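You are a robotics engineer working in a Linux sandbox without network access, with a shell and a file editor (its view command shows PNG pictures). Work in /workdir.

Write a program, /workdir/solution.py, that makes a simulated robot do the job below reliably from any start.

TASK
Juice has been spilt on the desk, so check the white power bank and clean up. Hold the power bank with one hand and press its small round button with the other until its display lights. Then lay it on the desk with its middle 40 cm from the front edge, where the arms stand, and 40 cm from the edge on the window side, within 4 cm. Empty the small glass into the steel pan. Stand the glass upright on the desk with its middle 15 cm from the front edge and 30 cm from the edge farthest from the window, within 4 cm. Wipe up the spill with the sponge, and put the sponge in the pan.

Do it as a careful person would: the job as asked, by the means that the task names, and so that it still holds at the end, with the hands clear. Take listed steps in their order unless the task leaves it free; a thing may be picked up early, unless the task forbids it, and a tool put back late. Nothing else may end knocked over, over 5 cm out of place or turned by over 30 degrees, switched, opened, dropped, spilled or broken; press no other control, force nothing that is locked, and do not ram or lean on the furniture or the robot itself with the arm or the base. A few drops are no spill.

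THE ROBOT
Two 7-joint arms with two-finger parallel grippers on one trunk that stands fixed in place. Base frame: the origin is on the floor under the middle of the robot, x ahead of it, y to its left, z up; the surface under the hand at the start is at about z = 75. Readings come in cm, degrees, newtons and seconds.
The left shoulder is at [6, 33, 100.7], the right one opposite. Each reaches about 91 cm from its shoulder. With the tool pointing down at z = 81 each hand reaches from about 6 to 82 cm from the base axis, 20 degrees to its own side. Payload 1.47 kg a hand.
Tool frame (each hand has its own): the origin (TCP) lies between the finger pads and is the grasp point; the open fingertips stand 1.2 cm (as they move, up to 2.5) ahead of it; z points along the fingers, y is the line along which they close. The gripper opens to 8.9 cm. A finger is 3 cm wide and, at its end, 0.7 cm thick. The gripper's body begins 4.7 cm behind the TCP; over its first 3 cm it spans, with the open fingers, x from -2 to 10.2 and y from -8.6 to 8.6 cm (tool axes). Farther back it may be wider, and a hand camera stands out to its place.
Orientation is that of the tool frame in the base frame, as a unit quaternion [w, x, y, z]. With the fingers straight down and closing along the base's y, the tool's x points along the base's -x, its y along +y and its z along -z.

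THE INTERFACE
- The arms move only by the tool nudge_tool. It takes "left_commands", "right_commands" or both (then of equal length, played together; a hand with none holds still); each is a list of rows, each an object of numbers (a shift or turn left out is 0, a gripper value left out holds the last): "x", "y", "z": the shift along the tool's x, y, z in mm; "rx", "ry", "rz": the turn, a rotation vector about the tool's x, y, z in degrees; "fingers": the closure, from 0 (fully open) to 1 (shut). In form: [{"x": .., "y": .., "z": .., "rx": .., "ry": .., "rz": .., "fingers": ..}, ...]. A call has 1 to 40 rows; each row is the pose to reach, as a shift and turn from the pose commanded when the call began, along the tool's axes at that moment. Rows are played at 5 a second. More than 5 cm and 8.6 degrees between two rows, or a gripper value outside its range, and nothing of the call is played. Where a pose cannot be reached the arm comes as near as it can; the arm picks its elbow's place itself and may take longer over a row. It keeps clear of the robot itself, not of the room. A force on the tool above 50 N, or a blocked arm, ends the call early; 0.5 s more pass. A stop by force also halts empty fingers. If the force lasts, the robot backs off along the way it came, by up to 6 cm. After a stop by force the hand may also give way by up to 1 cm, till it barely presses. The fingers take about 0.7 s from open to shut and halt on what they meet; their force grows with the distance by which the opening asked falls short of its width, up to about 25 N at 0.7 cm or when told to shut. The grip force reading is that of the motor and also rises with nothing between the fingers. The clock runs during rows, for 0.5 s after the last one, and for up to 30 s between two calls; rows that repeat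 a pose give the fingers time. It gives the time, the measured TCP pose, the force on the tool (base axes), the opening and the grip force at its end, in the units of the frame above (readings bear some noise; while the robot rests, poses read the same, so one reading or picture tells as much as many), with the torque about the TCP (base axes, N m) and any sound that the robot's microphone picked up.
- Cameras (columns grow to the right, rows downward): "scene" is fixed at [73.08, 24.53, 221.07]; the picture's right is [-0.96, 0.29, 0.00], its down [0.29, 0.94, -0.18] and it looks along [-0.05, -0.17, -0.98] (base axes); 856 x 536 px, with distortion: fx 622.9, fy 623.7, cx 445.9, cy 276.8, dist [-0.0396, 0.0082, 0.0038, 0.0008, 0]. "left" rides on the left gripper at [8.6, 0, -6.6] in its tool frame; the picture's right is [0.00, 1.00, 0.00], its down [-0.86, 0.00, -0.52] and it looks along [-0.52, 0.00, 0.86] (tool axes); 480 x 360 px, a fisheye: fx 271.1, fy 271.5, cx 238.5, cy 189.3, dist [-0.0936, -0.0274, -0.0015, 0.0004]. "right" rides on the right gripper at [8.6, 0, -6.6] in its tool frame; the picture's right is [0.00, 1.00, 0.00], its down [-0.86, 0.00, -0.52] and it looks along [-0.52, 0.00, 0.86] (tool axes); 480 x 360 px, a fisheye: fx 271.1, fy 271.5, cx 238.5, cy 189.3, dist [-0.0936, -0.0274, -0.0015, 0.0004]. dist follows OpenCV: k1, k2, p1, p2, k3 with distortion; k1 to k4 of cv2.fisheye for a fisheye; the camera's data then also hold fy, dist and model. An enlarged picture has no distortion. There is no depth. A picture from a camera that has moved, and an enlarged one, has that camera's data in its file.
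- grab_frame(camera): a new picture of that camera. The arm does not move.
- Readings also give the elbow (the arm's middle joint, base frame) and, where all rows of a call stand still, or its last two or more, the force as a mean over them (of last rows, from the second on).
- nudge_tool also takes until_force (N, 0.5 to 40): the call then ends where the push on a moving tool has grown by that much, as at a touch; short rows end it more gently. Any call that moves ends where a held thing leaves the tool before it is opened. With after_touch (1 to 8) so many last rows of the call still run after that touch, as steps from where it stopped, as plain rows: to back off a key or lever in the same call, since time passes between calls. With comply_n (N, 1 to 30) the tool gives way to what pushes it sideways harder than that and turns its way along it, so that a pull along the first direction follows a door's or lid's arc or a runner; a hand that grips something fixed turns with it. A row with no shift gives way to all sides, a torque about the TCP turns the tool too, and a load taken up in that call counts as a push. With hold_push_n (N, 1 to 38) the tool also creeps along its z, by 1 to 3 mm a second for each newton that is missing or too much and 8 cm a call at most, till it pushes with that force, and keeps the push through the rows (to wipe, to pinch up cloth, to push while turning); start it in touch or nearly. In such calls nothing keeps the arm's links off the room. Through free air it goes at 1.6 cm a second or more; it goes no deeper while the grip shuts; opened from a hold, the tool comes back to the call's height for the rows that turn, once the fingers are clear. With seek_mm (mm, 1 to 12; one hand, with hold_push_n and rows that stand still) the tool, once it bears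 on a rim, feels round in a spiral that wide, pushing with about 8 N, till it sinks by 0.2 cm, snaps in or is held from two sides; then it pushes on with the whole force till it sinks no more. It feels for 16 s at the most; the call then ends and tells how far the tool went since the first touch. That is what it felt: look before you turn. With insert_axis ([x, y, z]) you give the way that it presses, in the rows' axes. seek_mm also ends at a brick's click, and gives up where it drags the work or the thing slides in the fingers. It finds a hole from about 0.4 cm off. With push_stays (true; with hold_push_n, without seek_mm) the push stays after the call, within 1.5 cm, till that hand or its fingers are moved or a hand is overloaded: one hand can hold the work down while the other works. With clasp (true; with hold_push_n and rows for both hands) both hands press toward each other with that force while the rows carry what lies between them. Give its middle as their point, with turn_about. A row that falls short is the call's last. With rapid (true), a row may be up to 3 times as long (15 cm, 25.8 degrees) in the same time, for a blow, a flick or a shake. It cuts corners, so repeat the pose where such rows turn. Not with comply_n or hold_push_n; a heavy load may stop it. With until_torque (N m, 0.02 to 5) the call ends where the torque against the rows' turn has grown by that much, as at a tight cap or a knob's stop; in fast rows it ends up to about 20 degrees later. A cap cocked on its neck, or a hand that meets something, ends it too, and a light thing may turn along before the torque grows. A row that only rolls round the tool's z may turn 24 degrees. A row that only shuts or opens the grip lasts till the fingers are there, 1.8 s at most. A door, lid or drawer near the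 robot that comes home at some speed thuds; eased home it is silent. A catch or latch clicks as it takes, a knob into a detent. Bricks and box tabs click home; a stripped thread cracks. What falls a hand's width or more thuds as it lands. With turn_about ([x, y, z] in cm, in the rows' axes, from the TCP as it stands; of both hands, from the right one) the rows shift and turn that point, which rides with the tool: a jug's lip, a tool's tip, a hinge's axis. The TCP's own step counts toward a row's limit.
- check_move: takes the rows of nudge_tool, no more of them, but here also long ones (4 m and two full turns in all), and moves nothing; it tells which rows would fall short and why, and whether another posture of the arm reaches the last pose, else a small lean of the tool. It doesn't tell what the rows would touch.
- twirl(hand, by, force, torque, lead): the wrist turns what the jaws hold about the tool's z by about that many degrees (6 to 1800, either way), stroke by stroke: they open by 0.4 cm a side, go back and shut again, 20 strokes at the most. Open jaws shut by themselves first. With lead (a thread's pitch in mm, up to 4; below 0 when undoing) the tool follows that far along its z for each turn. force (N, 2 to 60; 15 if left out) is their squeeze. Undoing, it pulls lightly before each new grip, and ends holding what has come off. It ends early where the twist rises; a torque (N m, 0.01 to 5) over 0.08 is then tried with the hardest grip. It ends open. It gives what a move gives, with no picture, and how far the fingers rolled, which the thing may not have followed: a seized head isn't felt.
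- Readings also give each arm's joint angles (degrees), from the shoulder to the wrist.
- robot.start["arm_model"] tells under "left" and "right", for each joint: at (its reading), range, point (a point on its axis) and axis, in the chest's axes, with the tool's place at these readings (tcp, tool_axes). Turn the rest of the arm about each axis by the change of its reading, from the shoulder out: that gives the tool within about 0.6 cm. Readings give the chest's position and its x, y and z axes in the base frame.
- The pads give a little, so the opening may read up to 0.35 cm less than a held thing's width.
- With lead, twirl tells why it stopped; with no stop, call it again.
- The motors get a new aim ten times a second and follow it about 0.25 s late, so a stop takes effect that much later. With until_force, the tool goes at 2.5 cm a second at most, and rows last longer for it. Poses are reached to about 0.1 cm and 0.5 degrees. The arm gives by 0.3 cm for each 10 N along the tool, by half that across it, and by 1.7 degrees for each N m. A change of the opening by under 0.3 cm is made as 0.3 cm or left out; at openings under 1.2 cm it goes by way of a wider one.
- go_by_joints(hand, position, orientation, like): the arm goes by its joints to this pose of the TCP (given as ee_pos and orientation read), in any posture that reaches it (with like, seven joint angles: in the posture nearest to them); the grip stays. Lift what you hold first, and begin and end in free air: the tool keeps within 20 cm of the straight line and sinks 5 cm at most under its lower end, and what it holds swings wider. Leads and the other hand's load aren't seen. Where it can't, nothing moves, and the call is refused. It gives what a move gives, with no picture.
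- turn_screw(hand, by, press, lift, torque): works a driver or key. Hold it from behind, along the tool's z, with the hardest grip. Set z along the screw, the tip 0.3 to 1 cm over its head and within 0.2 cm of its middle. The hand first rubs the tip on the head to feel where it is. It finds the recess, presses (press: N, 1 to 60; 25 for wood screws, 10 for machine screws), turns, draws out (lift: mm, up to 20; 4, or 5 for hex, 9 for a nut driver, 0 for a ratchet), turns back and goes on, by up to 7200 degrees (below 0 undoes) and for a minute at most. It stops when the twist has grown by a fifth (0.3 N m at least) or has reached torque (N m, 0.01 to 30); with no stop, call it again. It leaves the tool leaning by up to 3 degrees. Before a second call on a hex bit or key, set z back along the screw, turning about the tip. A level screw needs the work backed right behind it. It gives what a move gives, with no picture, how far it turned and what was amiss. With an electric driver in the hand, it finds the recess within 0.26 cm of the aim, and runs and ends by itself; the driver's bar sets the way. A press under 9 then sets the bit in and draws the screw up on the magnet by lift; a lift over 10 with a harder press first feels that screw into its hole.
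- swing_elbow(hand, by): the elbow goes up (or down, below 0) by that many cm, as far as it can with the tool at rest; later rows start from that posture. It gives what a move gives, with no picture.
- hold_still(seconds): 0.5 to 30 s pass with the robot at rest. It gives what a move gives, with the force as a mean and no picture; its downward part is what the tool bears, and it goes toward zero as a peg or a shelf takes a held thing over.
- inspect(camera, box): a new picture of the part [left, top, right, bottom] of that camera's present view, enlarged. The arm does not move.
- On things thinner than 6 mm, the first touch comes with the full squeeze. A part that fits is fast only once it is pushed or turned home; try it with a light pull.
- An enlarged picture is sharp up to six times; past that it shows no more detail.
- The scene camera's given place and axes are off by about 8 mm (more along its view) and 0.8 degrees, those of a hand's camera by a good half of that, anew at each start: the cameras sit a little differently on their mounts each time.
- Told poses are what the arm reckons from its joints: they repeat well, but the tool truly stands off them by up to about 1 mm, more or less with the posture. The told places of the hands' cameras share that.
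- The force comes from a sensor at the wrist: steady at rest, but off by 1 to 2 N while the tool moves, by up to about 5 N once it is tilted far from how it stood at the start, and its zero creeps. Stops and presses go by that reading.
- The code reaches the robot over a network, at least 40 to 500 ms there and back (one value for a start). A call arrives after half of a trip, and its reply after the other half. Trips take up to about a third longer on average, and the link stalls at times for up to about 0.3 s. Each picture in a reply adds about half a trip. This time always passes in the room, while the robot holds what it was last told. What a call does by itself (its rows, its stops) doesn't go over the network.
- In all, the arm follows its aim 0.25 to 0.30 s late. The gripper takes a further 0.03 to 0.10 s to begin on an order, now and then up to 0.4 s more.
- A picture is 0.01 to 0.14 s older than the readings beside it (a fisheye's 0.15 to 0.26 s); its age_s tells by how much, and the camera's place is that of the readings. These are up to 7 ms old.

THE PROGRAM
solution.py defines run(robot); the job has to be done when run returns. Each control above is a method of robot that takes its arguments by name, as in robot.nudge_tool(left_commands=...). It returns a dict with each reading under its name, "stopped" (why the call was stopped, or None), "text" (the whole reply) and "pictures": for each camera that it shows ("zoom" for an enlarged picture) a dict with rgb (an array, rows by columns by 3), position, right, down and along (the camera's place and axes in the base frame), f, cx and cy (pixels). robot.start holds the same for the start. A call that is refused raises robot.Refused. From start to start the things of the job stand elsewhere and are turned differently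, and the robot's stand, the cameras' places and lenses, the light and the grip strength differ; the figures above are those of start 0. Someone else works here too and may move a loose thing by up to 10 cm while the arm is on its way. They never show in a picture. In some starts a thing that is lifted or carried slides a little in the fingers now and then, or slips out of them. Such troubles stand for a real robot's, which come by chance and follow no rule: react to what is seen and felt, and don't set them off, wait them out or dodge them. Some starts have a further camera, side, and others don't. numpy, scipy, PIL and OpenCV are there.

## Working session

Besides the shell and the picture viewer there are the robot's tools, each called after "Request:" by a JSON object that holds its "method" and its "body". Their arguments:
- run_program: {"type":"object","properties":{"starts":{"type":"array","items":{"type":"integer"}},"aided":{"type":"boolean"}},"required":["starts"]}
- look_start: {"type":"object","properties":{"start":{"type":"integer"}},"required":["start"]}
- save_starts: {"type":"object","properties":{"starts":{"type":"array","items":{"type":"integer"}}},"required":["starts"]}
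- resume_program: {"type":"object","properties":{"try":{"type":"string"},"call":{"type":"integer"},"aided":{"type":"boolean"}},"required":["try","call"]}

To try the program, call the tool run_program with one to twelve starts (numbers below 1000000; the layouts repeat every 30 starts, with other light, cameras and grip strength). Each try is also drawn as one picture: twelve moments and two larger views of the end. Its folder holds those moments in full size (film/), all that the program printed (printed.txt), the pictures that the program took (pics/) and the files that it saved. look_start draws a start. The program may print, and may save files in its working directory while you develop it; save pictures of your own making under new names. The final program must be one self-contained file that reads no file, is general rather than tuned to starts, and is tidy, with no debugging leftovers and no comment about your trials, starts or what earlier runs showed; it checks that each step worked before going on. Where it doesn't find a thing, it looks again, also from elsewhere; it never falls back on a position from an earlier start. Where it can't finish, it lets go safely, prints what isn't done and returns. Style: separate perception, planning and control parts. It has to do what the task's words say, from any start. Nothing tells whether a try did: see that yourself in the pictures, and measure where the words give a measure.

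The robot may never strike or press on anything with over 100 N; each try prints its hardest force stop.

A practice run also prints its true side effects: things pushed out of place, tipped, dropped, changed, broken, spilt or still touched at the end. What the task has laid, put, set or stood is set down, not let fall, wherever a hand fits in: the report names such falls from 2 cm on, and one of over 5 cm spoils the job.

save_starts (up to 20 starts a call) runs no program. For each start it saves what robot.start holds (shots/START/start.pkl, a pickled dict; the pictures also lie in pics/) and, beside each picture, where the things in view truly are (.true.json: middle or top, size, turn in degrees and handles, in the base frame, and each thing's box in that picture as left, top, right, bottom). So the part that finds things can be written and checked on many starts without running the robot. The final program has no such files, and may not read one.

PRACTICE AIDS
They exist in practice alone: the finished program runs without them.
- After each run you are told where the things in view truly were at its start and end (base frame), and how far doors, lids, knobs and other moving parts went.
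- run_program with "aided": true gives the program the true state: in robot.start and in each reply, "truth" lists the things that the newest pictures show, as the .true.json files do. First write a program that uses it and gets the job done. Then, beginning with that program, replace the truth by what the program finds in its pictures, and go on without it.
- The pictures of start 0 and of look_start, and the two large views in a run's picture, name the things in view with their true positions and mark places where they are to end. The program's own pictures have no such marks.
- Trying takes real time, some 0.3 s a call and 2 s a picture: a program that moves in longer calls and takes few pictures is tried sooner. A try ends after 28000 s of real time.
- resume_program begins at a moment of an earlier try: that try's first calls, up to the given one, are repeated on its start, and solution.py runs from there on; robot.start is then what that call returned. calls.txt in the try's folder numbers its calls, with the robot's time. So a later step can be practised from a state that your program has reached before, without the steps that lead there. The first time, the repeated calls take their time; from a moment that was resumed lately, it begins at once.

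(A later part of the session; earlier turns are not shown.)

```bash
cd /workdir/dev; cat src/c_plan.py
```

```text
# ======================================================================================
# Planning: grips and manoeuvres are proposed, rehearsed with the whole arm and ranked
# ======================================================================================

# The options of a manoeuvre have their own key tool poses. They share the fingers' opening
# and what may be touched. A route is a feasible option with its first and last posture;
# that of a carry also has the key poses that lead up to it, after a swing of the elbow or not.
Option = namedtuple("Option", "cost keys note", defaults=(None,))
Manoeuvre = namedtuple("Manoeuvre", "options gap touches", defaults=(FULL_GAP, ()))
Route = namedtuple("Route", "cost keys note start end swing lead", defaults=((),))

HOVER = 9.0             # above a grasp, where the hand looks once more
LIFT = 4.0              # above the desk, where carrying begins and ends
WALL_GAP = 4.5          # beyond the desk's side edges there may be a wall
STAND_OFF = 8.0         # short of the pan, where the load does not hide it
PRESS_HOVER = 6.0
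SPONGE_GAP = 4.2
STOW_GAP = 6.8          # lets the sponge go while the fingers are inside the pan


def make_grip(back, height, camera_side, tilt):
    return frame([-back, 0.0, height], hand_axes(camera_side, tilt))


def pressing_grips():
    """(cost, grip) across the bank, the hand leaning away from the button."""
    return [(0.0, make_grip(2.0, 2.75, 0.0, 54.0)), (0.3, make_grip(2.0, 2.7, 180.0, -28.0)),
            (0.6, make_grip(2.5, 2.75, 0.0, 46.0)), (1.0, make_grip(2.5, 2.65, 180.0, -20.0))]


def pouring_grips():
    """(cost, grip) round the glass, from behind and above so that the mouth stays free."""
    return [((58 - tilt) / 8, make_grip(0.4, 4.95, 0.0, tilt)) for tilt in (58.0, 50.0, 42.0)]


def plain_grips(name):
    """(cost, grip) just to move a thing. Slanted grips reach farther."""
    if name == "glass":
        return pouring_grips() + [(3.0, make_grip(0.0, 5.2, 0.0, 20.0))]
    if name == "bank":
        return [(abs(tilt) / 40, make_grip(0.0, 2.7 if tilt else 2.4, side, tilt))
                for side in (0.0, 180.0) for tilt in (0.0, -20.0, 20.0, 35.0, 50.0)]
    return [(tilt / 30, level_frame([0.0, 0.0], side, -DESK_Z) @ make_grip(back, 3.3, 0.0, tilt))
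            for side in (0.0, 180.0)
            for tilt, back in ((0.0, 0.0), (18.0, 0.4), (35.0, 1.0), (50.0, 1.6))]


def sphere_gap(part, obstacle):
    """The least distance between two sets of spheres, for each posture."""
    (centres, radii), (others, other_radii) = part, obstacle
    squares = ((centres ** 2).sum(-1)[:, :, None] + (others ** 2).sum(-1)[:, None]
               - 2 * centres @ others.transpose(0, 2, 1))
    return (np.sqrt(np.maximum(squares, 0)) - radii[:, None] - other_radii).min((1, 2))


def first(routes, what):
    for route in routes:
        return route
    raise Setback(f"found no way to {what}")


class Planner:
    """Finds routes for one arm while the other one stands still."""

    BATCH = 24
    # The room that each part needs, and that it would like to have.
    ROOM = {"upper arm": (2.0, 6.0), "forearm": (1.5, 5.0), "wrist": (1.0, 4.5),
            "hand": (0.45, 3.0), "fingers": (0.3, 2.0), "load": (0.4, 2.5)}

    def __init__(self, body, scene):
        self.body, self.scene = body, scene

    # ---- clearance ------------------------------------------------------------------

    def _from_things(self, points, touches):
        """Distance to the things on the desk. If the pan's floor may be touched, only its
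        wall and handle count."""
        distance = np.full(points.shape[:-1], np.inf)
        for name, thing in self.scene.lying().items():
            if name in touches:
                continue
            own = (points - thing.frame[:3, 3]) @ thing.frame[:3, :3]
            for x, length, width, radius, height in PRISMS[name]:
                along, across = np.abs(own[..., 0] - x) - length, np.abs(own[..., 1]) - width
                flat = prism_distance(along, across) - radius
                if name == "pan" and x == 0 and "pan floor" in touches:
                    flat, height = np.abs(flat + 0.3), height - 0.6
                distance = np.minimum(distance, prism_distance(flat, own[..., 2] - height))
        return distance

    def _room(self, hand, postures, gap, touches, hold, beside):
        """For each part and posture: the room to firm things, and to low clutter."""
        scene, models = self.scene, self.body.models
        parts = models[hand].spheres(postures, gap, hold)
        its_hold = scene.held[other(hand)]
        partner = models[other(hand)].spheres(
            self.body.posture(other(hand)) if beside is None else beside,
            self.body.gap(other(hand)), its_hold if its_hold and its_hold.name not in touches else None)
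        partner = (np.concatenate([centres for centres, _ in partner.values()], 1),
                   np.concatenate([radii for _, radii in partner.values()]))
        firm, soft = {}, {}
        for name, (centres, radii) in parts.items():
            spared = ("spill",) if name != "load" else ("pan",) * ("pan floor" in touches)
            distance = self._from_things(centres, touches + spared)
            if name not in ("fingers", "load"):
                distance = np.minimum(distance, centres[..., 2] - DESK_Z + 0.5)
            if scene.desk:
                distance = np.minimum(distance, scene.desk.inset(centres)[1] + WALL_GAP)
            low = np.full_like(distance, np.inf)
            if scene.clutter:
                low, tall = scene.clutter.distances(centres)
                distance = np.minimum(distance, tall)
            if name != "upper arm":
                for model in models.values():
                    off = centres - model.shoulder
                    column = prism_distance(np.hypot(off[..., 0], off[..., 1]) - 7.0, off[..., 2])
                    distance = np.minimum(distance, column)
            firm[name] = np.minimum((distance - radii).min(1), sphere_gap(parts[name], partner))
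            if name in ("hand", "fingers", "load"):
                for link in ("upper arm", "forearm"):
                    firm[name] = np.minimum(firm[name], sphere_gap(parts[name], parts[link]) + 1)
            soft[name] = (low - radii).min(1)
        return firm, soft

    def _risk(self, hand, tracks, gap, touches=(), hold=None, beside=None, underway=True):
        """A cost for each run of postures; it is infinite where something is hit. An arm
        that is under way may leave a tight place."""
        count, length = tracks.shape[:2]
        firm, soft = self._room(hand, tracks.reshape(-1, 7), gap, touches, hold, beside)
        risk = np.zeros(count)
        for name, room in firm.items():
            (needed, wanted), room = self.ROOM[name], room.reshape(count, length)
            needed = np.minimum(needed, room[:, 0] - 0.05 if underway else np.inf)
            blocked = (room.min(1) < needed) | (room[:, -1] < 0)
            risk += np.where(blocked, np.inf, 6 * np.maximum(0, 1 - room.min(1) / wanted) ** 2)
            risk += 0.6 * np.maximum(0, 1.5 - soft[name].reshape(count, length).min(1))
        limits = self.body.models[hand].limits
        spare = np.degrees(np.minimum(tracks - limits[:, 0], limits[:, 1] - tracks).min(2))
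        cramped = spare.min(1) < np.minimum(7.0, spare[:, 0] - 0.5 if underway else np.inf)
        return risk + np.where(cramped, np.inf, 3 * np.maximum(0, 1 - spare.min(1) / 30) ** 2)

    # ---- rehearsal ------------------------------------------------------------------

    def _rehearse(self, hand, manoeuvre, given, hold, beside):
        """The best feasible route for each option and bend of the wrist."""
        model, options = self.body.models[hand], manoeuvre.options
        paths = [densify(option.keys, 3.5, 10.0) for option in options]
        length = max(map(len, paths))
        paths = np.array([path + path[-1:] * (length - len(path)) for path in paths])
        if given is None:
            starts = model.postures_for(paths[:, 0])
            costs = 0.25 * np.abs(starts - self.body.posture(hand)).max(-1)
        else:
            starts = np.tile(given, (len(options), 1, 1, 1))
            costs = np.tile(0.7 * np.arange(len(given)), (len(options), 1, 1))
        owner, bend, variant = np.indices(costs.shape).reshape(3, -1)
        alive, tracks = np.arange(len(owner)), np.zeros((len(owner), length, 7))
        postures = starts.reshape(-1, 7)
        for index in range(length):
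            postures, miss = model.solve(paths[owner[alive], index], postures, 3)
            tracks[alive, index] = postures
            alive, postures = alive[miss < 0.25], postures[miss < 0.25]
            if not len(alive):
                return []
        tracks = tracks[alive]
        haste = np.abs(np.diff(tracks, axis=1, prepend=tracks[:, :1])).max((1, 2))
        elbows = sum(model.elbow_out(model.forward(tracks[:, end])[1])[0] ** 2 for end in (0, -1))
        costs = (costs.ravel()[alive] + 8 * np.maximum(0, haste - 0.25) + elbows / 500
                 + self._risk(hand, tracks, manoeuvre.gap, manoeuvre.touches, hold, beside,
                              underway=given is not None))
        routes = {}
        for rank in np.argsort(costs)[:np.isfinite(costs).sum()]:
            index = alive[rank]
            option, swing = options[owner[index]], given is not None and variant[index] > 0
            routes.setdefault((owner[index], bend[index]), Route(
                option.cost + costs[rank], option.keys, option.note, *tracks[rank, [0, -1]], swing))
        return list(routes.values())

    def routes(self, hand, manoeuvre, hold=None, given=None, beside=None):
        """Feasible routes, about the best first. They begin in any posture, or in one of the
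        given ones; the other arm stands as it does, or in the posture beside."""
        shoulder = self.body.models[hand].shoulder
        options = sorted((option for option in manoeuvre.options if all(
            np.linalg.norm(key[:3, 3] - 22 * key[:3, 2] - shoulder) < 76
            for key in option.keys)), key=lambda option: option.cost)
        found = []
        while options:
            batch, options = manoeuvre._replace(options=options[:self.BATCH]), options[self.BATCH:]
            found += self._rehearse(hand, batch, given, hold, beside)
            found.sort(key=lambda route: route.cost)
            while found and (not options or found[0].cost < options[0].cost + 2.0):
                yield found.pop(0)

    def carries(self, hand, manoeuvre, after=None, may_swing=True):
        """Routes that carry the load into the manoeuvre, from where it is now or from where
        it is lifted to after a grasp."""
        here, posture, hold = self.body.pose(hand), self.body.posture(hand), self.scene.held[hand]
        if after:
            here, hold = shifted(after.keys[-1], LIFT * UP), after.note[0]
            posture = self.body.models[hand].solve(here[None], after.end[None], 4)[0][0]
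            manoeuvre = manoeuvre._replace(touches=manoeuvre.touches + (hold.name,))
        given = [posture] + [self.body.models[hand].elbow_raised(posture)] * may_swing
        workable = self.routes(hand, manoeuvre, hold)
        for _ in range(6):
            options = [Option(route.cost + cost, lead + route.keys, (len(lead), route.note))
                       for route in islice(workable, 12)
                       for cost, lead in self._leads(here, route.keys[0])]
            for route in self.routes(hand, manoeuvre._replace(options=options), hold, given):
                count, note = route.note
                yield route._replace(lead=route.keys[:count + 1], keys=route.keys[count:], note=note)

    def is_feasible(self, hand, manoeuvre, keys):
        """Whether the load can go on through these poses from how the arm really stands."""
        onward = manoeuvre._replace(options=[Option(0.0, [self.body.pose(hand)] + keys)])
        return any(self.routes(hand, onward, self.scene.held[hand], [self.body.posture(hand)]))

    @staticmethod
    def _leads(here, entry):
        """(cost, key poses) up, across and down, at some heights and either way round."""
        half_turns = (0.0, 180.0) if np.linalg.norm(turn_between(here, entry)) > 90 else (0.0,)
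        low, high = sorted([here[2, 3], entry[2, 3]])
        for height, half_turn in product({max(high, low + rise) for rise in (0, 4.5, 9)}, half_turns):
            ends = [shifted(pose, (height - pose[2, 3]) * UP) for pose in (here, entry)]
            middle = blend(*ends, [0.5])[0]
            middle[:3, :3] = level_frame([0, 0], half_turn)[:3, :3] @ middle[:3, :3]
            yield (height - high) / 12 + half_turn / 180, [here, ends[0], middle, ends[1]]

    def pick(self, hand, name, grips, onward):
        """The best grasp after which the manoeuvre onward(hand, grip) can be done, or None."""
        best = None
        for route in islice(self.routes(hand, self.grasp(name, self.scene.things[name], grips)), 10):
            if best and route.cost + 1.5 > best.cost:
                break
            sequel = next(self.carries(hand, onward(hand, route.note[0].grip), after=route), None)
            if sequel and (not best or route.cost + sequel.cost < best.cost):
                best = route._replace(cost=route.cost + sequel.cost)
        return best

    def _leg_costs(self, hand, begins, ends):
        """The costs of going joint by joint from each of some postures to its end."""
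        tracks = np.linspace(*np.broadcast_arrays(begins, ends), 18, axis=1)
        heights = self.body.models[hand].forward(tracks.reshape(-1, 7))[0][:, 2, 3].reshape(-1, 18)
        sag = np.minimum(heights[:, [0, -1]].min(1), DESK_Z + 16) - heights.min(1)
        return (self._risk(hand, tracks, self.body.gap(hand)) + 0.5 * np.maximum(sag, 0)
                + 0.4 + 0.1 * np.abs(tracks[:, -1] - tracks[:, 0]).max(1))

    def way(self, hand, goal):
        """Postures by which the empty hand gets to the goal posture, the cheapest chain
        over a few plain stops or else over many scattered ones."""
        model, ends = self.body.models[hand], np.array([self.body.posture(hand), goal])
        tools = model.forward(ends)[0]
        tools[:, 2, 3] = np.maximum(tools[:, 2, 3], DESK_Z + 27)
        folded = np.radians([0.0, -35.0, 0.0, 120.0, 0.0, 90.0, 0.0])
        stops = np.vstack([ends, model.solve(tools, ends, 12)[0], folded])
        scatter = np.random.default_rng(0)
        for count in (0, 14, 20):
            mixes = scatter.dirichlet([0.5] * 5, (count, 7))
            extra = (mixes * stops[:5].T).sum(2) + scatter.normal(0.0, 0.2, (count, 7))
            extra = extra.clip(model.limits[:, 0] + 0.3, model.limits[:, 1] - 0.3)
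            stops = np.vstack([stops, extra])
            legs = np.array([self._leg_costs(hand, stop, stops) for stop in stops])
            before = dijkstra(legs, indices=0, return_predecessors=True)[1]
            if before[1] >= 0:
                chain = [1]
                while before[chain[0]]:
                    chain.insert(0, before[chain[0]])
                return stops[chain]
        raise Setback(f"the {hand} arm has no free way")

    # ---- manoeuvres -----------------------------------------------------------------

    def _bearing(self, hand, xy):
        return azimuth(xy[:2] - self.body.models[hand].shoulder[:2])

    def rest(self, hand):
        below = self.body.models[hand].shoulder * [1, 1, 0] + (DESK_Z + 33) * UP
        return Manoeuvre([Option(abs(turn) / 20, [frame(below + 27 * heading(turn), hand_axes(turn))])
                          for turn in (0.0, -15.0, 15.0, -30.0, 30.0)])

    def view(self, hand, xy, distance, above_middle=8.0):
        """The camera sees that place so many degrees above the middle of its picture."""
        options = []
        for turn, slant in product((0.0, -25.0, 25.0, -55.0, 55.0), (0.0, 12.0, 24.0, 36.0, 48.0)):
            side = self._bearing(hand, xy) + turn
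            axes = hand_axes(side, CAMERA_SLANT - above_middle + slant)
            camera = (np.append(xy, DESK_Z) + distance * np.cos(np.radians(slant)) * UP
                      - distance * np.sin(np.radians(slant)) * heading(side))
            options.append(Option(abs(turn) / 50 + slant / 10, [frame(camera - axes @ CAMERA_AT, axes)]))
        return Manoeuvre(options)

    @staticmethod
    def grasp(name, thing, grips):
        """Straight down round a thing. The note is the hold and how it is turned on it."""
        options = []
        for (cost, grip), turn in product(grips, range(0, 360, 15) if name == "glass" else [0]):
            pose = level_frame(thing.xy, thing.yaw + turn) @ grip
            options.append(Option(cost, [shifted(pose, HOVER * UP), pose], (Hold(name, grip), turn)))
        return Manoeuvre(options, touches=(name,))

    @staticmethod
    def _lay(grip, spots):
        """Straight down onto the desk, at one of the spots (cost, xy, yaw); it is the note."""
        return Manoeuvre([Option(cost, [level_frame(xy, yaw, height) @ grip for height in (LIFT, 0)],
                                 Thing(xy, yaw)) for cost, xy, yaw in spots])

    def lay_at_goal(self, name, grip):
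        misses = [np.zeros(2)] + [2.0 * heading(angle)[:2] for angle in range(0, 360, 60)]
        return self._lay(grip, [(2.5 * np.linalg.norm(miss), self.scene.desk.goal(name) + miss, yaw)
                                for miss, yaw in product(misses, range(0, 360, 15))])

    def lay_aside(self, hand, grip, near):
        """Within easy reach, and else as near to that place as may be."""
        shoulder, spots = self.body.models[hand].shoulder, []
        for reach, angle in product((42.0, 50.0, 58.0), range(-48, 49, 12)):
            xy = (shoulder + reach * heading(angle))[:2]
            if min(self.scene.desk.inset(xy)) > 10:
                spots += [(np.linalg.norm(xy - near[:2]) / 12, xy, angle + turn)
                          for turn in range(0, 360, 45)]
        return self._lay(grip, spots)

    def present(self, hand, grip):
        """The bank is held above the desk with its button toward the other hand."""
        toward = np.sign(self.body.models[other(hand)].shoulder[1])
        options = []
        for x, y, turn, height in product((40.0, 46.0, 52.0, 58.0), (-2.0, -10.0, -18.0, -26.0),
                                          (50.0, 70.0, 90.0, 115.0), (LIFT, LIFT + 8)):
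            cost = abs(x - 48) / 12 + abs(y + 10) / 12 + abs(turn - 80) / 40 + (height - LIFT) / 3
            options.append(Option(cost, [level_frame([x, toward * y], toward * turn, height) @ grip]))
        return Manoeuvre(options, BANK_SIZE[1])

    @staticmethod
    def press_pose(bank, turn, lean):
        """The shut fingers' lowest edge on the button, the hand leaning off the bank's end."""
        axes = bank[:3, :3] @ hand_axes(turn, -lean)
        return frame(transform(bank, BUTTON) - axes @ [1.2, 0.0, fingertip(0.0)], axes)

    def press(self, bank):
        options = []
        for turn, lean in product((0.0, -20.0, 20.0, -45.0, 45.0), (12.0, 20.0)):
            pose = self.press_pose(bank, turn, lean)
            options.append(Option(abs(turn) / 40 + (lean - 12) / 10,
                                  [shifted(pose, PRESS_HOVER * UP), pose], (turn, lean)))
        return Manoeuvre(options, 0.0, ("bank",))

    @staticmethod
    def _pour_keys(grip, pan, side, roll, short, height):
        """The glass comes from where the pan shows beyond it, and rolls over its lip, which
        stays above the pan and sinks meanwhile."""
        tilt, in_hand = np.degrees(np.arctan2(grip[2, 0], -grip[2, 2])), np.linalg.inv(grip)
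        last_tilt = 108.0 - 0.58 * tilt
        keys = []
        for share in np.linspace(0.0, 1.0, 9):
            axes, probe = (hand_axes(side, tilt + (last_tilt - tilt) * part, roll * part)
                           for part in (share, max(share, 0.1)))
            mouth = probe @ in_hand[:3, 2]
            outward = heading(azimuth(mouth))
            downhill = outward * mouth[2] - UP * (outward @ mouth)
            lip = transform(in_hand, GLASS_HEIGHT * UP) + GLASS_RADIUS * probe.T @ downhill
            above = PAN_HEIGHT + height + 5.0 * (1 - share) ** 1.5
            aim = np.append(pan.xy, DESK_Z + above) - 1.5 * outward - short * heading(side)
            keys.append(frame(aim - axes @ lip, axes))
        return [shifted(keys[0], -STAND_OFF * heading(side))] + keys

    def pour(self, hand, grip):
        pan, options = self.scene.things["pan"], []
        for turn, roll, short, height in product(range(-90, 91, 15), (-128.0, 128.0), (0.0, 1.8),
                                                 (5.0, 7.0)):
            side = self._bearing(hand, pan.xy) + turn
            options.append(Option(abs(turn) / 60 + 1.2 * short + 0.5 * (height - 5),
                                  self._pour_keys(grip, pan, side, roll, short, height)))
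        return Manoeuvre(options, 2 * GLASS_RADIUS)

    def wipe(self, _hand, grip):
        """To and fro across the spill, the sponge's broad side ahead, in three lanes."""
        spill, options = self.scene.things["spill"], []
        for yaw, (back, forth) in product(range(0, 360, 20), ((7, 7), (7, 3), (3, 7), (4, 4))):
            strokes = [(0.0, 0.0), (0.0, forth), (-1.5, -back), (-1.5, forth), (1.5, -back),
                       (1.5, forth), (0.0, -back), (0.0, 0.0)]
            keys = [level_frame(transform(level_frame(spill.xy, yaw), [x, y, 0.0]), yaw) @ grip
                    for x, y in strokes]
            options.append(Option((14 - back - forth) / 3, [shifted(keys[0], LIFT * UP)] + keys))
        return Manoeuvre(options, SPONGE_GAP, ("spill",))

    def stow(self, hand, grip):
        """The sponge comes from where the pan shows beyond it, and goes down into the pan
        as far as the hand fits in."""
        pan, options = self.scene.things["pan"], []
        own_side, middle = azimuth(grip[:3, 1]) + 90, SPONGE_SIZE[2] / 2 * UP
        for turn, pitch, short, left in product(range(-88, 89, 22), (0.0, -12.0, 10.0, 20.0),
                                                (0.0, 0.7), (0.8, 1.6, 2.8, 4.0)):
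            side = self._bearing(hand, pan.xy) + turn
            axes = hand_axes(side, pitch) @ hand_axes(own_side).T
            centre = np.append(pan.xy, DESK_Z + PAN_FLOOR + left) + middle - short * heading(side)
            inside = frame(centre - axes @ middle, axes) @ grip
            above = shifted(inside, (PAN_HEIGHT + 3.0 - left) * UP)
            keys = [shifted(above, 3.0 * UP - STAND_OFF * heading(side)), above, inside]
            options.append(Option(abs(turn) / 90 + abs(pitch) / 12 + short + 0.5 * left ** 2, keys, left))
        return Manoeuvre(options, STOW_GAP, ("spill", "pan floor"))

    def stowing_grips(self, hand):
        """The sponge's grips with which it can be put into the pan, with the cost of that."""
        grips = plain_grips("sponge")
        half, rated = len(grips) // 2, []
        for (cost, grip), (_, reversed_grip) in zip(grips[:half], grips[half:]):
            manoeuvre = self.stow(hand, grip)
            manoeuvre = manoeuvre._replace(touches=manoeuvre.touches + ("sponge",))
            for route in islice(self.routes(hand, manoeuvre, Hold("sponge", grip)), 1):
                rated += [(cost + route.cost, grip), (cost + route.cost, reversed_grip)]
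        return rated
```

```bash
cd /workdir/dev; cat src/d_ctrl.py; cat devlog.py; cat ptest.py; cat replay.py
```

```text
# ======================================================================================
# Control: the robot's calls
# ======================================================================================

class Body:
    """The robot with its latest readings. A move that goes wrong raises a Setback."""

    def __init__(self, robot):
        self.robot, self.reading = robot, robot.start
        self.models = {hand: ArmModel(robot.start, hand) for hand in HANDS}

    def pose(self, hand):
        w, x, y, z = self.reading[f"{hand}_orientation"]
        return frame(self.reading[f"{hand}_ee_pos"], Rotation.from_quat([x, y, z, w]).as_matrix())

    def posture(self, hand):
        return np.radians(self.reading[f"{hand}_joint angles"])

    def gap(self, hand):
        return max(0.0, self.reading[f"{hand}_finger_gap"])

    def grip_force(self, hand):
        return self.reading[f"{hand}_grasp_force"]

    def upward_force(self, hand):
        return self.reading[f"{hand}_ft_force"][2]

    def _call(self, control, **arguments):
        try:
            reply = getattr(self.robot, control)(**arguments)
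        except self.robot.Refused as refusal:
            raise Setback(f"{control} was refused: {refusal}") from refusal
        if "left_ee_pos" in reply:
            self.reading = reply
        return reply

    def _rows(self, hand, poses):
        here, rows = self.pose(hand), []
        for pose in poses:
            shift = 10 * here[:3, :3].T @ (pose[:3, 3] - here[:3, 3])
            values = map(float, (*shift, *turn_between(here, pose)))
            rows.append(dict(zip(("x", "y", "z", "rx", "ry", "rz"), values)))
        return {f"{hand}_commands": rows}

    def _check_arrival(self, hand, target):
        here = self.pose(hand)
        if (np.linalg.norm(here[:3, 3] - target[:3, 3]) > 1.2
                or np.linalg.norm(turn_between(here, target)) > 5):
            raise Setback(f"the {hand} hand fell short of its aim")

    def can_follow(self, hand, keys):
        return "fall short" not in self._call("check_move", **self._rows(hand, keys))["text"]

    def follow(self, hand, keys, step=2.5, turn=6.0):
        """Moves through the key poses, by at most that step and turn in each row."""
        poses = densify([self.pose(hand)] + list(keys), step, turn)[1:]
        size = min(40, int(165 / turn))
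        for index in range(0, len(poses), size):
            reply = self._call("nudge_tool", **self._rows(hand, poses[index:index + size]))
            if reply["stopped"]:
                raise Setback(f"the {hand} hand was stopped: {reply['stopped']}")
        self._check_arrival(hand, keys[-1])

    def feel(self, hand, target, force, step):
        """Moves toward the target till the push has grown by that force; tells if it has."""
        poses = densify([self.pose(hand), target], step, 3.0)[1:]
        for index in range(0, len(poses), 40):
            reply = self._call("nudge_tool", until_force=force,
                               **self._rows(hand, poses[index:index + 40]))
            if reply["stopped"] and "as much as was asked" not in reply["stopped"]:
                raise Setback(f"the {hand} hand was stopped: {reply['stopped']}")
            if reply["stopped"]:
                return True
        return False

    def rise(self, hand, height, step=1.5):
        self.follow(hand, [shifted(self.pose(hand), height * UP)], step)

    def set_gap(self, hand, gap, rows=1):
        """Opens or shuts the fingers, in even steps if there are several rows."""
        gaps = np.linspace(self.gap(hand), gap, rows + 1)[1:]
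        closures = np.clip(1 - np.append(gaps, gap) / FULL_GAP, 0.0, 1.0)
        self._call("nudge_tool", **{f"{hand}_commands": [{"fingers": float(closure)}
                                                         for closure in closures]})

    def go(self, hand, posture, target=None):
        """Goes by the joints to a posture, or with it to the exact pose of the tool."""
        model = self.models[hand]
        target = model.forward(posture)[0][0] if target is None else target
        x, y, z, w = map(float, Rotation.from_matrix(target[:3, :3]).as_quat())
        reply = self._call("go_by_joints", hand=hand, position=target[:3, 3].tolist(),
                           orientation=[w, x, y, z], like=np.degrees(posture).tolist())
        if reply["stopped"]:
            raise Setback(f"the {hand} arm was stopped: {reply['stopped']}")
        self._check_arrival(hand, target)

    def raise_elbow(self, hand):
        self._call("swing_elbow", hand=hand, by=30.0)

    def wait(self, seconds):
        self._call("hold_still", seconds=seconds)

    def picture(self, camera):
        return self._call("grab_frame", camera=camera)["pictures"][camera]


# ---- dev logging ----
import pickle as _pk, sys as _sys, traceback as _tb
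_LOG=[]; _TXT=open('trace.txt','w'); _JOB=[None]
def _say(*a): print(*a,file=_TXT,flush=True)
_call0=Body._call
def _where():
    return '>'.join(f.name for f in _tb.extract_stack() if f.name in vars(Job) and f.name not in('do','attempt','go','view','lead_in'))
def _call(self,control,**k):
    try: r=_call0(self,control,**k)
    except Setback as e: _say(_where(),control,'REFUSED',e); raise
    self.n=getattr(self,'n',0)+1
    if '_truth' in globals(): _truth(r)
    if 'heard' in r['text']:
        _say('   HEARD',r['text'][r['text'].index('heard'):][:60].split('\n')[0])
        if 'CLICK' in globals() and 'click' in r['text']: CLICK[0]+=1
    if control=='grab_frame':
        p=dict(r['pictures'][k['camera']]); p['png']=cv2.imencode('.png',p.pop('rgb'))[1]; sc=_JOB[0].scene
        _LOG.append(dict(n=self.n,where=_where(),cam=k['camera'],pic=p,truth=r.get('truth'),reading={a:b for a,b in self.reading.items() if a.startswith(('left','right','time'))},
          held={h:v and (v.name,v.grip) for h,v in sc.held.items()},things={n:(t.xy.copy(),t.yaw) for n,t in sc.things.items()},desk=sc.desk and vars(sc.desk)))
        _say(self.n,_where(),'PIC',k['camera'],len(_LOG)-1)
    elif control=='check_move':
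        if 'fall short' in r['text']: _say(self.n,_where(),'check',r['text'][:200])
    else:
        h=k.get('hand') or ('left' if 'left_commands' in k else 'right'); R=self.reading
        _say(self.n,_where(),control[:5],h[0],'t',R['time_s'],R[h+'_ee_pos'],'F',R[h+'_ft_force'],'gap',R[h+'_finger_gap'],R[h+'_grasp_force'],'q',[round(v) for v in R[h+'_joint angles']],(r.get('stopped') or '')[:90])
    return r
Body._call=_call
def run(robot):
    job=Job(robot); _JOB[0]=job
    try: job.do()
    except Exception: _tb.print_exc(file=_sys.stdout)
    st={k:v for k,v in robot.start.items()}
    _pk.dump(dict(start=st,log=_LOG),open('log.pkl','wb')); print('sim time',job.body.reading['time_s'],'calls',job.body.n,'pics',len(_LOG))
import sys,glob,pickle,time,warnings; sys.path.insert(0,"/workdir/dev"); warnings.simplefilter("ignore")
from copy import copy
for f in ('a_base','b_eyes','c_plan','d_ctrl'): exec(open(f'/workdir/dev/src/{f}.py').read())
np.set_printoptions(precision=2,suppress=True,linewidth=170)
def tthing(name,T):
    T={t['name']:t for t in T or []}
    if name=='bank' and 'power bank' in T: return Thing(T['power bank']['centre'],T['power bank']['yaw']+180)
    if name=='glass' and 'small glass' in T: return Thing(T['small glass']['centre'])
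    if name=='sponge' and 'sponge' in T:
        c=np.array(T['sponge']['corners']); return Thing(T['sponge']['centre'],azimuth(max([c[1]-c[0],c[2]-c[1]],key=np.linalg.norm)))
    if name=='pan' and 'spare pan' in T and 'milk pan' in T:
        p=np.array(T['spare pan']['top']); return Thing(p,azimuth(np.array(T['milk pan']['centre'])-p))
def pic(e):
    p=dict(e['pic']); p['rgb']=cv2.imdecode(p['png'],1); return p
def runs(pat='01[01]*'):
    for f in sorted(glob.glob(f'/workdir/runs/{pat}/log.pkl')): yield f.split('start')[-1].split('/')[0],pickle.load(open(f,'rb'))
class FakeRobot:
    def __init__(s,start): s.start=start
def draw(view,outline,pose,im,col=(0,255,0),k=1):
    p=transform(pose,outline.points); n=outline.normals@pose[:3,:3].T
    p[:,2]-=((n*(view.position-p)).sum(1)>0)*outline.walls
    for u,v in zip(*view.project(p)):
        if u>-100: cv2.circle(im,(int(round((u+.5)*k-.5)),int(round((v+.5)*k-.5))),1,col,-1)
def show(view,k=1): return cv2.resize((255*(view.lens['rgb'][:,:,::-1]/255.)**.7).astype(np.uint8),None,fx=k,fy=k,interpolation=cv2.INTER_CUBIC)
def mounts(D,upto=99,verbose=False):
    b=Body(FakeRobot(D['start'])); M={h:Mount() for h in HANDS}; out={h:[] for h in HANDS}
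    for h in HANDS: M[h].learn(D['start']['pictures'][h],b.pose(h)); out[h].append(M[h].correction)
    for e in D['log'][:upto]:
        b.reading=e['reading']; h=e['cam']
        if b.gap(h)>8.8 and e['where'].endswith('look_at'): M[h].learn(pic(e),b.pose(h)); out[h].append(M[h].correction)
    return {h:np.array(o) for h,o in out.items()}
def draw2(view,o,pose,im,k=1):
    p=transform(pose,o.points); n=o.normals@pose[:3,:3].T
    p[:,2]-=((n*(view.position-p)).sum(1)>0)*o.walls
    c=o.contrasts(view,pose[None],max(0.2,2*view.pixel_size(pose[:3,3])))[0]
    for u,v,cc in zip(*view.project(p),c):
        if u>-100: cv2.circle(im,(int(round((u+.5)*k-.5)),int(round((v+.5)*k-.5))),2,(255,128,0) if np.isnan(cc) else (0,255,0) if cc>o.contrast else (0,0,255),-1)
def tile(ims,cols,out='/tmp/a.png'):
    ims=list(ims)
    while len(ims)%cols: ims.append(np.zeros_like(ims[0]))
    cv2.imwrite(out,np.vstack([np.hstack(ims[i:i+cols]) for i in range(0,len(ims),cols)]))
def survey_views(D,n=4):
    b=Body(FakeRobot(D['start'])); sc=Scene(); ey=Eyes(b,sc); vs=[]
    if D['log'][0]['where']!='survey': vs=[ey.view(h,D['start']['pictures'][h]) for h in HANDS]
    for e in D['log']:
        if len(vs)>=n or not e['where'].startswith('survey'): break
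        b.reading=e['reading']; vs.append(ey.view(e['cam'],pic(e)))
    return b,sc,ey,vs
exec(open('/workdir/dev/ptest.py').read())
pat=sys.argv[1] if len(sys.argv)>1 else '01[01]*'
for s,D in runs(pat):
    t0=time.time(); b=Body(FakeRobot(D['start'])); sc=Scene(); ey=Eyes(b,sc); views=[] if D['log'][0]['where']=='survey>view' else [ey.view(h,D['start']['pictures'][h]) for h in HANDS]; out=[]; L=D['log']
    top=[t for t in D['start']['truth'] if t['name']=='repair desk'][0]['top']
    for i,e in enumerate(L):
        b.reading=e['reading']
        for h in HANDS:
            was=sc.held[h]; sc.held[h]=e['held'][h] and Hold(*e['held'][h])
        if i:
            for h in HANDS:
                p=L[i-1]['held'][h]
                if p and not e['held'][h]: sc.things[p[0]]=Thing(*e['things'][p[0]]) if 'stow' in e['where'] else Thing(*(lambda t:(t.xy,t.yaw))(tthing(p[0],e['truth']) or Thing(*e['things'][p[0]])))
        v=ey.view(e['cam'],pic(e)); w=e['where'].replace('>view','')
        if w.startswith('recover'): continue
        if w.startswith('survey'):
            views.append(v)
            if len(views)==4:
                t1=time.time(); ok=ey.survey(views); d=sc.desk
                print('==',s,'survey',ok,'%.1fs'%(time.time()-t1),'desk err',d and np.array([d.front-top[0]+43.2,d.window-top[1]+60,d.far-top[1]-60,d.yaw]),
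                  {n:(t.distance(tthing(n,D['start']['truth']).xy) if n!='spill' else t.distance(np.array([top[0]-29.2,top[1]-7]))).__round__(1) for n,t in sc.things.items()})
                if not d: sc.desk=Desk(top[0]-43.2,top[1]-60,top[1]+60)
                for n in OUTLINES: sc.things.setdefault(n,tthing(n,D['start']['truth']))
                sc.things.setdefault('spill',Thing([top[0]-29.2,top[1]-7]))
            continue
        if w.endswith('press_button'):
            h=other(e['cam']); ok=ey.refine_hold(v,h); t=tthing('bank',e['truth']); z=[x for x in e['truth'] if x['name']=='power bank'][0]['centre'][2]-76.2
            er=t.frame[:3,:3].T@(transform(ey.load_pose(h),BUTTON)-[x for x in e['truth'] if x['name']=='power bank button'][0]['centre'])
            out.append(f"P{i}:{'' if ok else 'FAIL'}{er[0]:.2f},{er[1]:.2f},{er[2]:.1f}{'LIT' if ey.display_is_lit(v,h) else ''}"); continue
        if w=='clean_up>wipe': out.append(f'clean={ey.is_clean(v)}'); sc.things.pop('spill'); continue
        seen=ey.update(v)
        for n in sc.lying():
            t=tthing(n,e['truth'])
            if t and n in seen:
                er=t.distance(sc.things[n].xy); ye=abs(wrap(t.yaw-sc.things[n].yaw,{'sponge':180}.get(n,360)))*(n!='glass')
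                if er>.7 or ye>6: out.append(f'{i}:{n} off {er:.1f},{ye:.0f}')
        want={'check_bank':'bank','empty_glass':'glass','clean_up':'sponge'}[w.split('>')[0]]
        if 'over_pan' in w or w in('empty_glass>locate>look_at',) or 'stow_sponge>locate' in w: want='pan'
        if w=='clean_up>locate>look_at': want='pan' if L[i-1]['where']!=w else 'spill'
        if want in sc.lying() and want not in seen: out.append(f'{i}:NO {want}')
        if 0 and w=='empty_glass>put_at_goal>locate>look_at': out.append(f'empty={ey._share(v,"glass",1.2,1.2,"yellow",1.1):.2f}')
        if 0 and want=='pan' and w.endswith('look_at'): out.append(f'inpan={ey._share(v,"pan",3.2,4,"cool",.15):.2f}')
        if want=='spill': k=sc.things['spill']; out.append(f'dirty={not ey.is_clean(v)}'); sc.things['spill']=k
    print('   ',' | '.join(out),'%.0fs'%(time.time()-t0))
```

```bash
cd /workdir/dev; cat src/e_job.py
```

```text
# ======================================================================================
# The job
# ======================================================================================

class Job:
    """The steps of the task, each with its checks, and the skills that they share."""

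    TRIES = 8

    def __init__(self, robot):
        self.body, self.scene = Body(robot), Scene()
        self.planner, self.eyes = Planner(self.body, self.scene), Eyes(self.body, self.scene)
        self.lit = self.poured = self.wiped = False

    # ---- getting about --------------------------------------------------------------

    def travel(self, hand, route):
        """Takes the empty hand to the start of a route."""
        *vias, goal = self.planner.way(hand, route.start)
        for posture in vias:
            self.go(hand, posture)
        self.go(hand, goal, route.keys[0])

    def go(self, hand, posture, target=None):
        """A long joint move is made in parts, which keeps it to the rehearsed line."""
        start = self.body.posture(hand)
        parts = int(np.ceil(np.abs(posture - start).max() / np.radians(100)))
        for between in np.linspace(start, posture, parts + 1)[1:-1]:
            self.body.go(hand, between)
        self.body.go(hand, posture, target)

    def park(self, hand):
        route = first(self.planner.routes(hand, self.planner.rest(hand)), f"rest the {hand} arm")
        if np.abs(route.start - self.body.posture(hand)).max() > 0.1:
            self.travel(hand, route)

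    def carry(self, hand, manoeuvre, what, suits=bool):
        """Takes the load to the start of a manoeuvre, and gives the route for the rest."""
        def agreed(route):
            return route.swing or self.body.can_follow(hand, route.lead[1:] + route.keys[1:])

        may_swing = True
        for _ in range(self.TRIES):
            routes = filter(suits, self.planner.carries(hand, manoeuvre, may_swing=may_swing))
            route = first(filter(agreed, islice(routes, 8)), what)
            if route.swing:
                self.body.raise_elbow(hand)
            elif self.lead_in(hand, manoeuvre, route):
                return route
            may_swing = not route.swing
        raise Setback(f"kept losing the way to {what}")

    def lead_in(self, hand, manoeuvre, route):
        """Follows a route's lead in stages. False once the arm has strayed from the plan."""
        poses = densify(route.lead, 2.45, 5.9)[1:]
        while poses:
            stage, poses = poses[:10], poses[10:]
            self.body.follow(hand, stage)
            self.check_hold(hand)
            if not self.planner.is_feasible(hand, manoeuvre, poses + route.keys[1:]):
                return False
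        return True

    def hands_for(self, *places):
        """Both hands, first the one that has these places in easier reach."""
        return sorted(HANDS, key=lambda hand: max(
            np.linalg.norm(place - self.body.models[hand].shoulder[:2]) for place in places))

    # ---- looking --------------------------------------------------------------------

    def view(self, hand):
        return self.eyes.view(hand, self.body.picture(hand))

    def look_at(self, hand, xy, distance):
        routes = self.planner.routes(hand, self.planner.view(hand, xy, distance))
        self.travel(hand, first(routes, "look at the desk"))
        return self.view(hand)

    def survey(self):
        """Looks over the desk with both hands, and from more places if something is missed."""
        views = [self.view(hand) for hand in HANDS]
        for ahead, aside in ((53.0, 0.8), (68.0, 0.5), (48.0, 0.2), (60.0, 1.0)):
            for hand in HANDS:
                place = np.array([ahead, aside * self.body.models[hand].shoulder[1]])
                views.append(self.look_at(hand, place, 46.0))
                self.park(hand)
            if self.eyes.survey(views):
                return
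        if not self.scene.desk:
            raise Setback("the desk's edges were not found")

    def locate(self, hand, name):
        """Finds a thing with this empty hand's camera, where it was or else anywhere, and
        gives the close view of it."""
        self.park(other(hand))
        for distance in (30.0, 44.0) * (name in self.scene.things):
            view = self.look_at(hand, self.scene.things[name].xy, distance)
            if name in self.eyes.update(view):
                return view
        for x, y in product((52.0, 72.0), (0.2, 0.9, -0.5)):
            place = np.array([x, y * self.body.models[hand].shoulder[1]])
            if self.eyes.search(self.look_at(hand, place, 44.0), name):
                view = self.look_at(hand, self.scene.things[name].xy, 30.0)
                if name in self.eyes.update(view):
                    return view
        raise Setback(f"the {name} was not found")

    def inspect(self, name):
        """A close view of a thing, by the nearer hand or else by the other."""
        thing = self.scene.things.get(name)
        hand = self.hands_for(thing.xy)[0] if thing else HANDS[0]
        try:
            return self.locate(hand, name)
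        except Setback as setback:
            print(f"Looking with the other hand: {setback}.")
            return self.locate(other(hand), name)

    # ---- picking up and putting down ------------------------------------------------

    def is_holding(self, hand):
        name, gap = self.scene.held[hand].name, self.body.gap(hand)
        width = {"bank": BANK_SIZE[1], "glass": 2 * GLASS_RADIUS - 0.3, "sponge": SPONGE_GAP}[name]
        return self.body.grip_force(hand) > 2.5 and abs(gap - width) < 1.0

    def check_hold(self, hand):
        if not self.is_holding(hand):
            raise Setback(f"the {self.scene.held[hand].name} is not in the {hand} hand")

    def take(self, hand, route):
        """Goes down round a thing, looking on the way, and lifts it. False if it has moved."""
        hold, turn = route.note
        planned = self.scene.things[hold.name]
        if self.body.gap(hand) < FULL_GAP - 0.3:
            self.body.set_gap(hand, FULL_GAP)
        self.travel(hand, route)
        for height, lower in ((HOVER, 5.0), (5.0, 0.0)):
            seen = hold.name in self.eyes.update(self.view(hand))
            thing = self.scene.things[hold.name]
            grasp = level_frame(thing.xy, thing.yaw + turn) @ hold.grip
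            if seen and thing.distance(planned.xy) < 1.5 and abs(wrap(thing.yaw - planned.yaw)) < 12:
                self.body.follow(hand, [shifted(grasp, height * UP)])
                if not self.body.feel(hand, shifted(grasp, lower * UP), 6.0, 0.5):
                    continue
            self.body.follow(hand, route.keys[:1])
            return False
        self.body.set_gap(hand, SPONGE_GAP if hold.name == "sponge" else 0.0, rows=6)
        self.scene.held[hand] = hold
        self.check_hold(hand)
        self.body.rise(hand, LIFT, step=0.8)
        self.check_hold(hand)
        return True

    def fetch(self, name, hands, grips, onward):
        """One of the hands picks a thing up by one of the grips(hand), for the manoeuvre
        onward(hand, grip). If it lies too awkwardly, it is first laid within easy reach."""
        def aside(hand, grip):
            return self.planner.lay_aside(hand, grip, self.scene.things[name].xy)

        for hand in hands:
            may_shift = True
            for _ in range(self.TRIES):
                self.locate(hand, name)
                wanted = grips(hand)
                direct = self.planner.pick(hand, name, wanted, onward)
                route = direct or (wanted and may_shift
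                                   and self.planner.pick(hand, name, plain_grips(name), aside))
                if not route:
                    break
                if self.take(hand, route):
                    if direct:
                        return hand
                    self.lay_ready(hand, wanted)
                    may_shift = False
        raise Setback(f"the {name} could not be picked up")

    def lay_ready(self, hand, grips):
        """Lays the load down where it is easily taken by one of these grips."""
        name, grip = self.scene.held[hand]
        least = min(cost for cost, _ in grips)

        def handy(route):
            grasps = self.planner.routes(hand, self.planner.grasp(name, route.note, grips))
            return any(grasp.cost < least + 2.0 for grasp in islice(grasps, 1))

        self.lay(hand, self.planner.lay_aside(hand, grip, self.body.pose(hand)[:2, 3]), handy)

    def lay(self, hand, manoeuvre, suits=bool):
        """Sets the load down by touch, lets go and rises."""
        name = self.scene.held[hand].name
        down = self.carry(hand, manoeuvre, f"put the {name} down", suits).keys[-1]
        self.body.feel(hand, shifted(down, -0.8 * UP), 3.0, 0.15)
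        if self.body.pose(hand)[2, 3] > down[2, 3] + 2.2:
            raise Setback(f"something is in the way under the {name}")
        self.let_go(hand)

    def let_go(self, hand, gap=FULL_GAP):
        name, left = self.scene.held[hand].name, self.eyes.load_pose(hand)
        self.body.set_gap(hand, gap, rows=8)
        self.scene.held[hand] = None
        self.scene.things[name] = Thing(left[:2, 3], azimuth(left[:3, 0]))
        self.body.rise(hand, HOVER, step=1.0)

    def lay_at_goal(self, hand):
        self.lay(hand, self.planner.lay_at_goal(*self.scene.held[hand]))

    def settle(self, name):
        """Sees that a thing is at its goal, or else brings it there; gives the view of it."""
        goal = self.scene.desk.goal(name)
        for _ in range(3):
            view = self.inspect(name)
            if self.scene.things[name].distance(goal) < 2.7:
                return view
            self.lay_at_goal(self.fetch(
                name, self.hands_for(goal, self.scene.things[name].xy), lambda _: plain_grips(name),
                lambda _, grip: self.planner.lay_at_goal(name, grip)))
        raise Setback(f"the {name} is not where it should be")

    # ---- the power bank -------------------------------------------------------------

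    def check_bank(self):
        if not self.lit:
            hand = self.fetch("bank", self.hands_for(self.scene.desk.goal("bank")),
                              lambda _: pressing_grips(), self.planner.present)
            self.light_display(hand)
            self.lay_at_goal(hand)
        self.settle("bank")

    def light_display(self, holder):
        presser, grip = other(holder), self.scene.held[holder].grip

        def pressable(route):
            press = self.planner.press(route.keys[-1] @ np.linalg.inv(grip))
            return any(self.planner.routes(presser, press, beside=route.end))

        self.carry(holder, self.planner.present(holder, grip), "hold the bank up", pressable)
        self.body.set_gap(presser, 0.0)
        press = self.planner.press(self.eyes.load_pose(holder))
        route = first(self.planner.routes(presser, press), "reach the button")
        self.travel(presser, route)
        for aside, seconds in (((0.0, 0.0), 1.0), ((0.0, 0.0), 3.5), ((-0.5, 0.0), 2.0),
                               ((0.5, 0.0), 2.0), ((0.0, 0.6), 2.0), ((0.0, -0.6), 2.0)):
            self.check_hold(holder)
            self.press_button(holder, route.note, aside, seconds)
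            if self.lit:
                break
        self.park(presser)
        self.body.set_gap(presser, FULL_GAP)
        if not self.lit:
            raise Setback("the display did not light")

    def press_button(self, holder, manner, aside, seconds):
        """One gentle press, that far aside of where the button is seen."""
        presser = other(holder)
        if not self.eyes.refine_hold(self.view(presser), holder):
            raise Setback("the bank was not seen in the hand")
        bank = self.eyes.load_pose(holder)
        pose = self.planner.press_pose(shifted(bank, bank[:3, :2] @ aside), *manner)
        self.body.follow(presser, [shifted(pose, PRESS_HOVER * UP), shifted(pose, 1.5 * UP)], 1.0)
        self.body.feel(presser, shifted(pose, -1.2 * UP), 2.5, 0.08)
        self.body.wait(seconds)
        self.body.follow(presser, [shifted(pose, 1.5 * UP)], 0.5)
        self.lit = self.eyes.display_is_lit(self.view(presser), holder)
        self.body.follow(presser, [shifted(pose, PRESS_HOVER * UP)])

    # ---- the glass ------------------------------------------------------------------

    def empty_glass(self):
        if not self.poured:
            self.inspect("pan")
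            hand = self.fetch("glass", self.hands_for(self.scene.desk.goal("glass")),
                              lambda _: pouring_grips(), self.planner.pour)
            self.pour(hand)
            self.lay_at_goal(hand)
        self.poured = self.eyes.glass_is_empty(self.settle("glass"))
        if not self.poured:
            raise Setback("there is still juice in the glass")

    def bring_to_pan(self, hand, manoeuvre, tolerance):
        """Carries the load to the start of manoeuvre(hand, grip), till the pan is seen there."""
        for _ in range(self.TRIES):
            pan = self.scene.things["pan"]
            route = self.carry(hand, manoeuvre(hand, self.scene.held[hand].grip), "reach the pan")
            if "pan" not in self.eyes.update(self.view(hand)):
                raise Setback("the pan was not seen beyond the hand")
            if self.scene.things["pan"].distance(pan.xy) < tolerance:
                return route
        raise Setback("the pan did not stay in its place")

    def pour(self, hand):
        _, upright, *tipping = self.bring_to_pan(hand, self.planner.pour, 1.0).keys
        self.body.follow(hand, [upright], step=1.6)
        self.check_hold(hand)
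        self.body.follow(hand, tipping, step=1.0, turn=3.3)
        self.body.wait(2.0)
        self.poured = True
        self.body.follow(hand, tipping[-2::-1] + [upright], step=1.5, turn=5.5)
        self.check_hold(hand)

    # ---- the spill ------------------------------------------------------------------

    def clean_up(self):
        if self.eyes.sponge_is_in_pan(self.inspect("pan")) and self.wiped:
            return
        if not self.wiped:
            self.inspect("spill")
        hand = self.fetch("sponge", self.hands_for(self.scene.things["pan"].xy),
                          self.planner.stowing_grips,
                          self.planner.stow if self.wiped else self.planner.wipe)
        if not self.wiped:
            self.wipe(hand)
        self.stow_sponge(hand)
        if not self.eyes.sponge_is_in_pan(self.inspect("pan")):
            raise Setback("the sponge is not in the pan")

    def wipe(self, hand):
        for _ in range(3):
            manoeuvre = self.planner.wipe(hand, self.scene.held[hand].grip)
            _, begin, *strokes = self.carry(hand, manoeuvre, "wipe the spill").keys
            depth = self.bear_down(hand, begin)
            self.body.follow(hand, [shifted(key, -depth * UP) for key in strokes], step=1.2)
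            self.body.rise(hand, LIFT + depth)
            self.check_hold(hand)
            view = self.planner.view(hand, self.scene.things["spill"].xy, 30.0, above_middle=23.0)
            self.carry(hand, view, "look at the wiped place")
            self.wiped = self.eyes.is_clean(self.view(hand))
            if self.wiped:
                del self.scene.things["spill"]
                return
        raise Setback("the spill is still there")

    def bear_down(self, hand, pose):
        """Presses the sponge on the desk; gives how far below that pose the hand then is."""
        free = self.body.upward_force(hand)
        self.body.feel(hand, shifted(pose, -0.3 * UP), 2.5, 0.2)
        for _ in range(3):
            missing = 6.5 - (self.body.upward_force(hand) - free)
            height = max(self.body.pose(hand)[2, 3] - missing / 9, pose[2, 3] - 0.35)
            if missing > 1.0:
                self.body.follow(hand, [shifted(pose, (height - pose[2, 3]) * UP)], step=0.2)
        if self.body.upward_force(hand) - free < 2.0:
            raise Setback("the sponge does not bear on the desk")
        return pose[2, 3] - self.body.pose(hand)[2, 3]

    def stow_sponge(self, hand):
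        route = self.bring_to_pan(hand, self.planner.stow, 0.5)
        _, above, inside = route.keys
        self.body.follow(hand, [above])
        self.body.feel(hand, shifted(inside, (0.8 - route.note) * UP), 2.5, 0.25)
        if self.body.pose(hand)[2, 3] > inside[2, 3] - route.note + 4.6:
            raise Setback("the sponge did not go into the pan")
        self.body.set_gap(hand, STOW_GAP, rows=10)
        self.body.rise(hand, 1.0, step=0.3)
        self.let_go(hand, STOW_GAP + 1.2)

    # ---- all of it ------------------------------------------------------------------

    def recover(self):
        """Puts down what is still held and brings the hands to rest."""
        for hand in sorted(HANDS, key=lambda hand: bool(self.scene.held[hand])):
            try:
                hold = self.scene.held[hand]
                if hold and self.is_holding(hand):
                    self.body.rise(hand, max(1.0, DESK_Z + LIFT - self.eyes.load_pose(hand)[2, 3]))
                    self.lay(hand, self.planner.lay_aside(hand, hold.grip, self.body.pose(hand)[:2, 3]))
                elif hold:
                    self.let_go(hand)
                elif self.body.pose(hand)[2, 3] < DESK_Z + 12:
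                    self.body.rise(hand, 6.0)
                self.park(hand)
            except Setback as setback:
                print(f"While clearing up: {setback}.")
                if self.scene.held[hand]:
                    self.set_down_here(hand)

    def set_down_here(self, hand):
        """The last resort: lowers the load straight down till it bears, and lets go."""
        try:
            height = self.eyes.load_pose(hand)[2, 3] - DESK_Z
            self.body.feel(hand, shifted(self.body.pose(hand), -(height + 0.8) * UP), 3.0, 0.25)
            self.let_go(hand)
        except Setback as setback:
            print(f"While setting down: {setback}.")

    def attempt(self, step, tries=TRIES):
        """Does a step, anew after each setback; True once it has worked."""
        for _ in range(tries):
            try:
                step()
                return True
            except Setback as setback:
                print(f"Setback: {setback}.")
                self.recover()
        return False

    def do(self):
        """Does the steps in their order, then checks that each of them still holds."""
        steps = {"checking the power bank and laying it down": self.check_bank,
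                 "emptying the glass and standing it": self.empty_glass,
                 "wiping up and putting the sponge in the pan": self.clean_up}
        undone = list(steps)
        if self.attempt(self.survey, 3):
            for step in steps.values():
                self.attempt(step)
            undone = [what for what, step in steps.items() if not self.attempt(step, 2)]
        self.recover()
        print(f"Not done: {'; '.join(undone)}." if undone else "The job is done.")


def run(robot):
    Job(robot).do()
```

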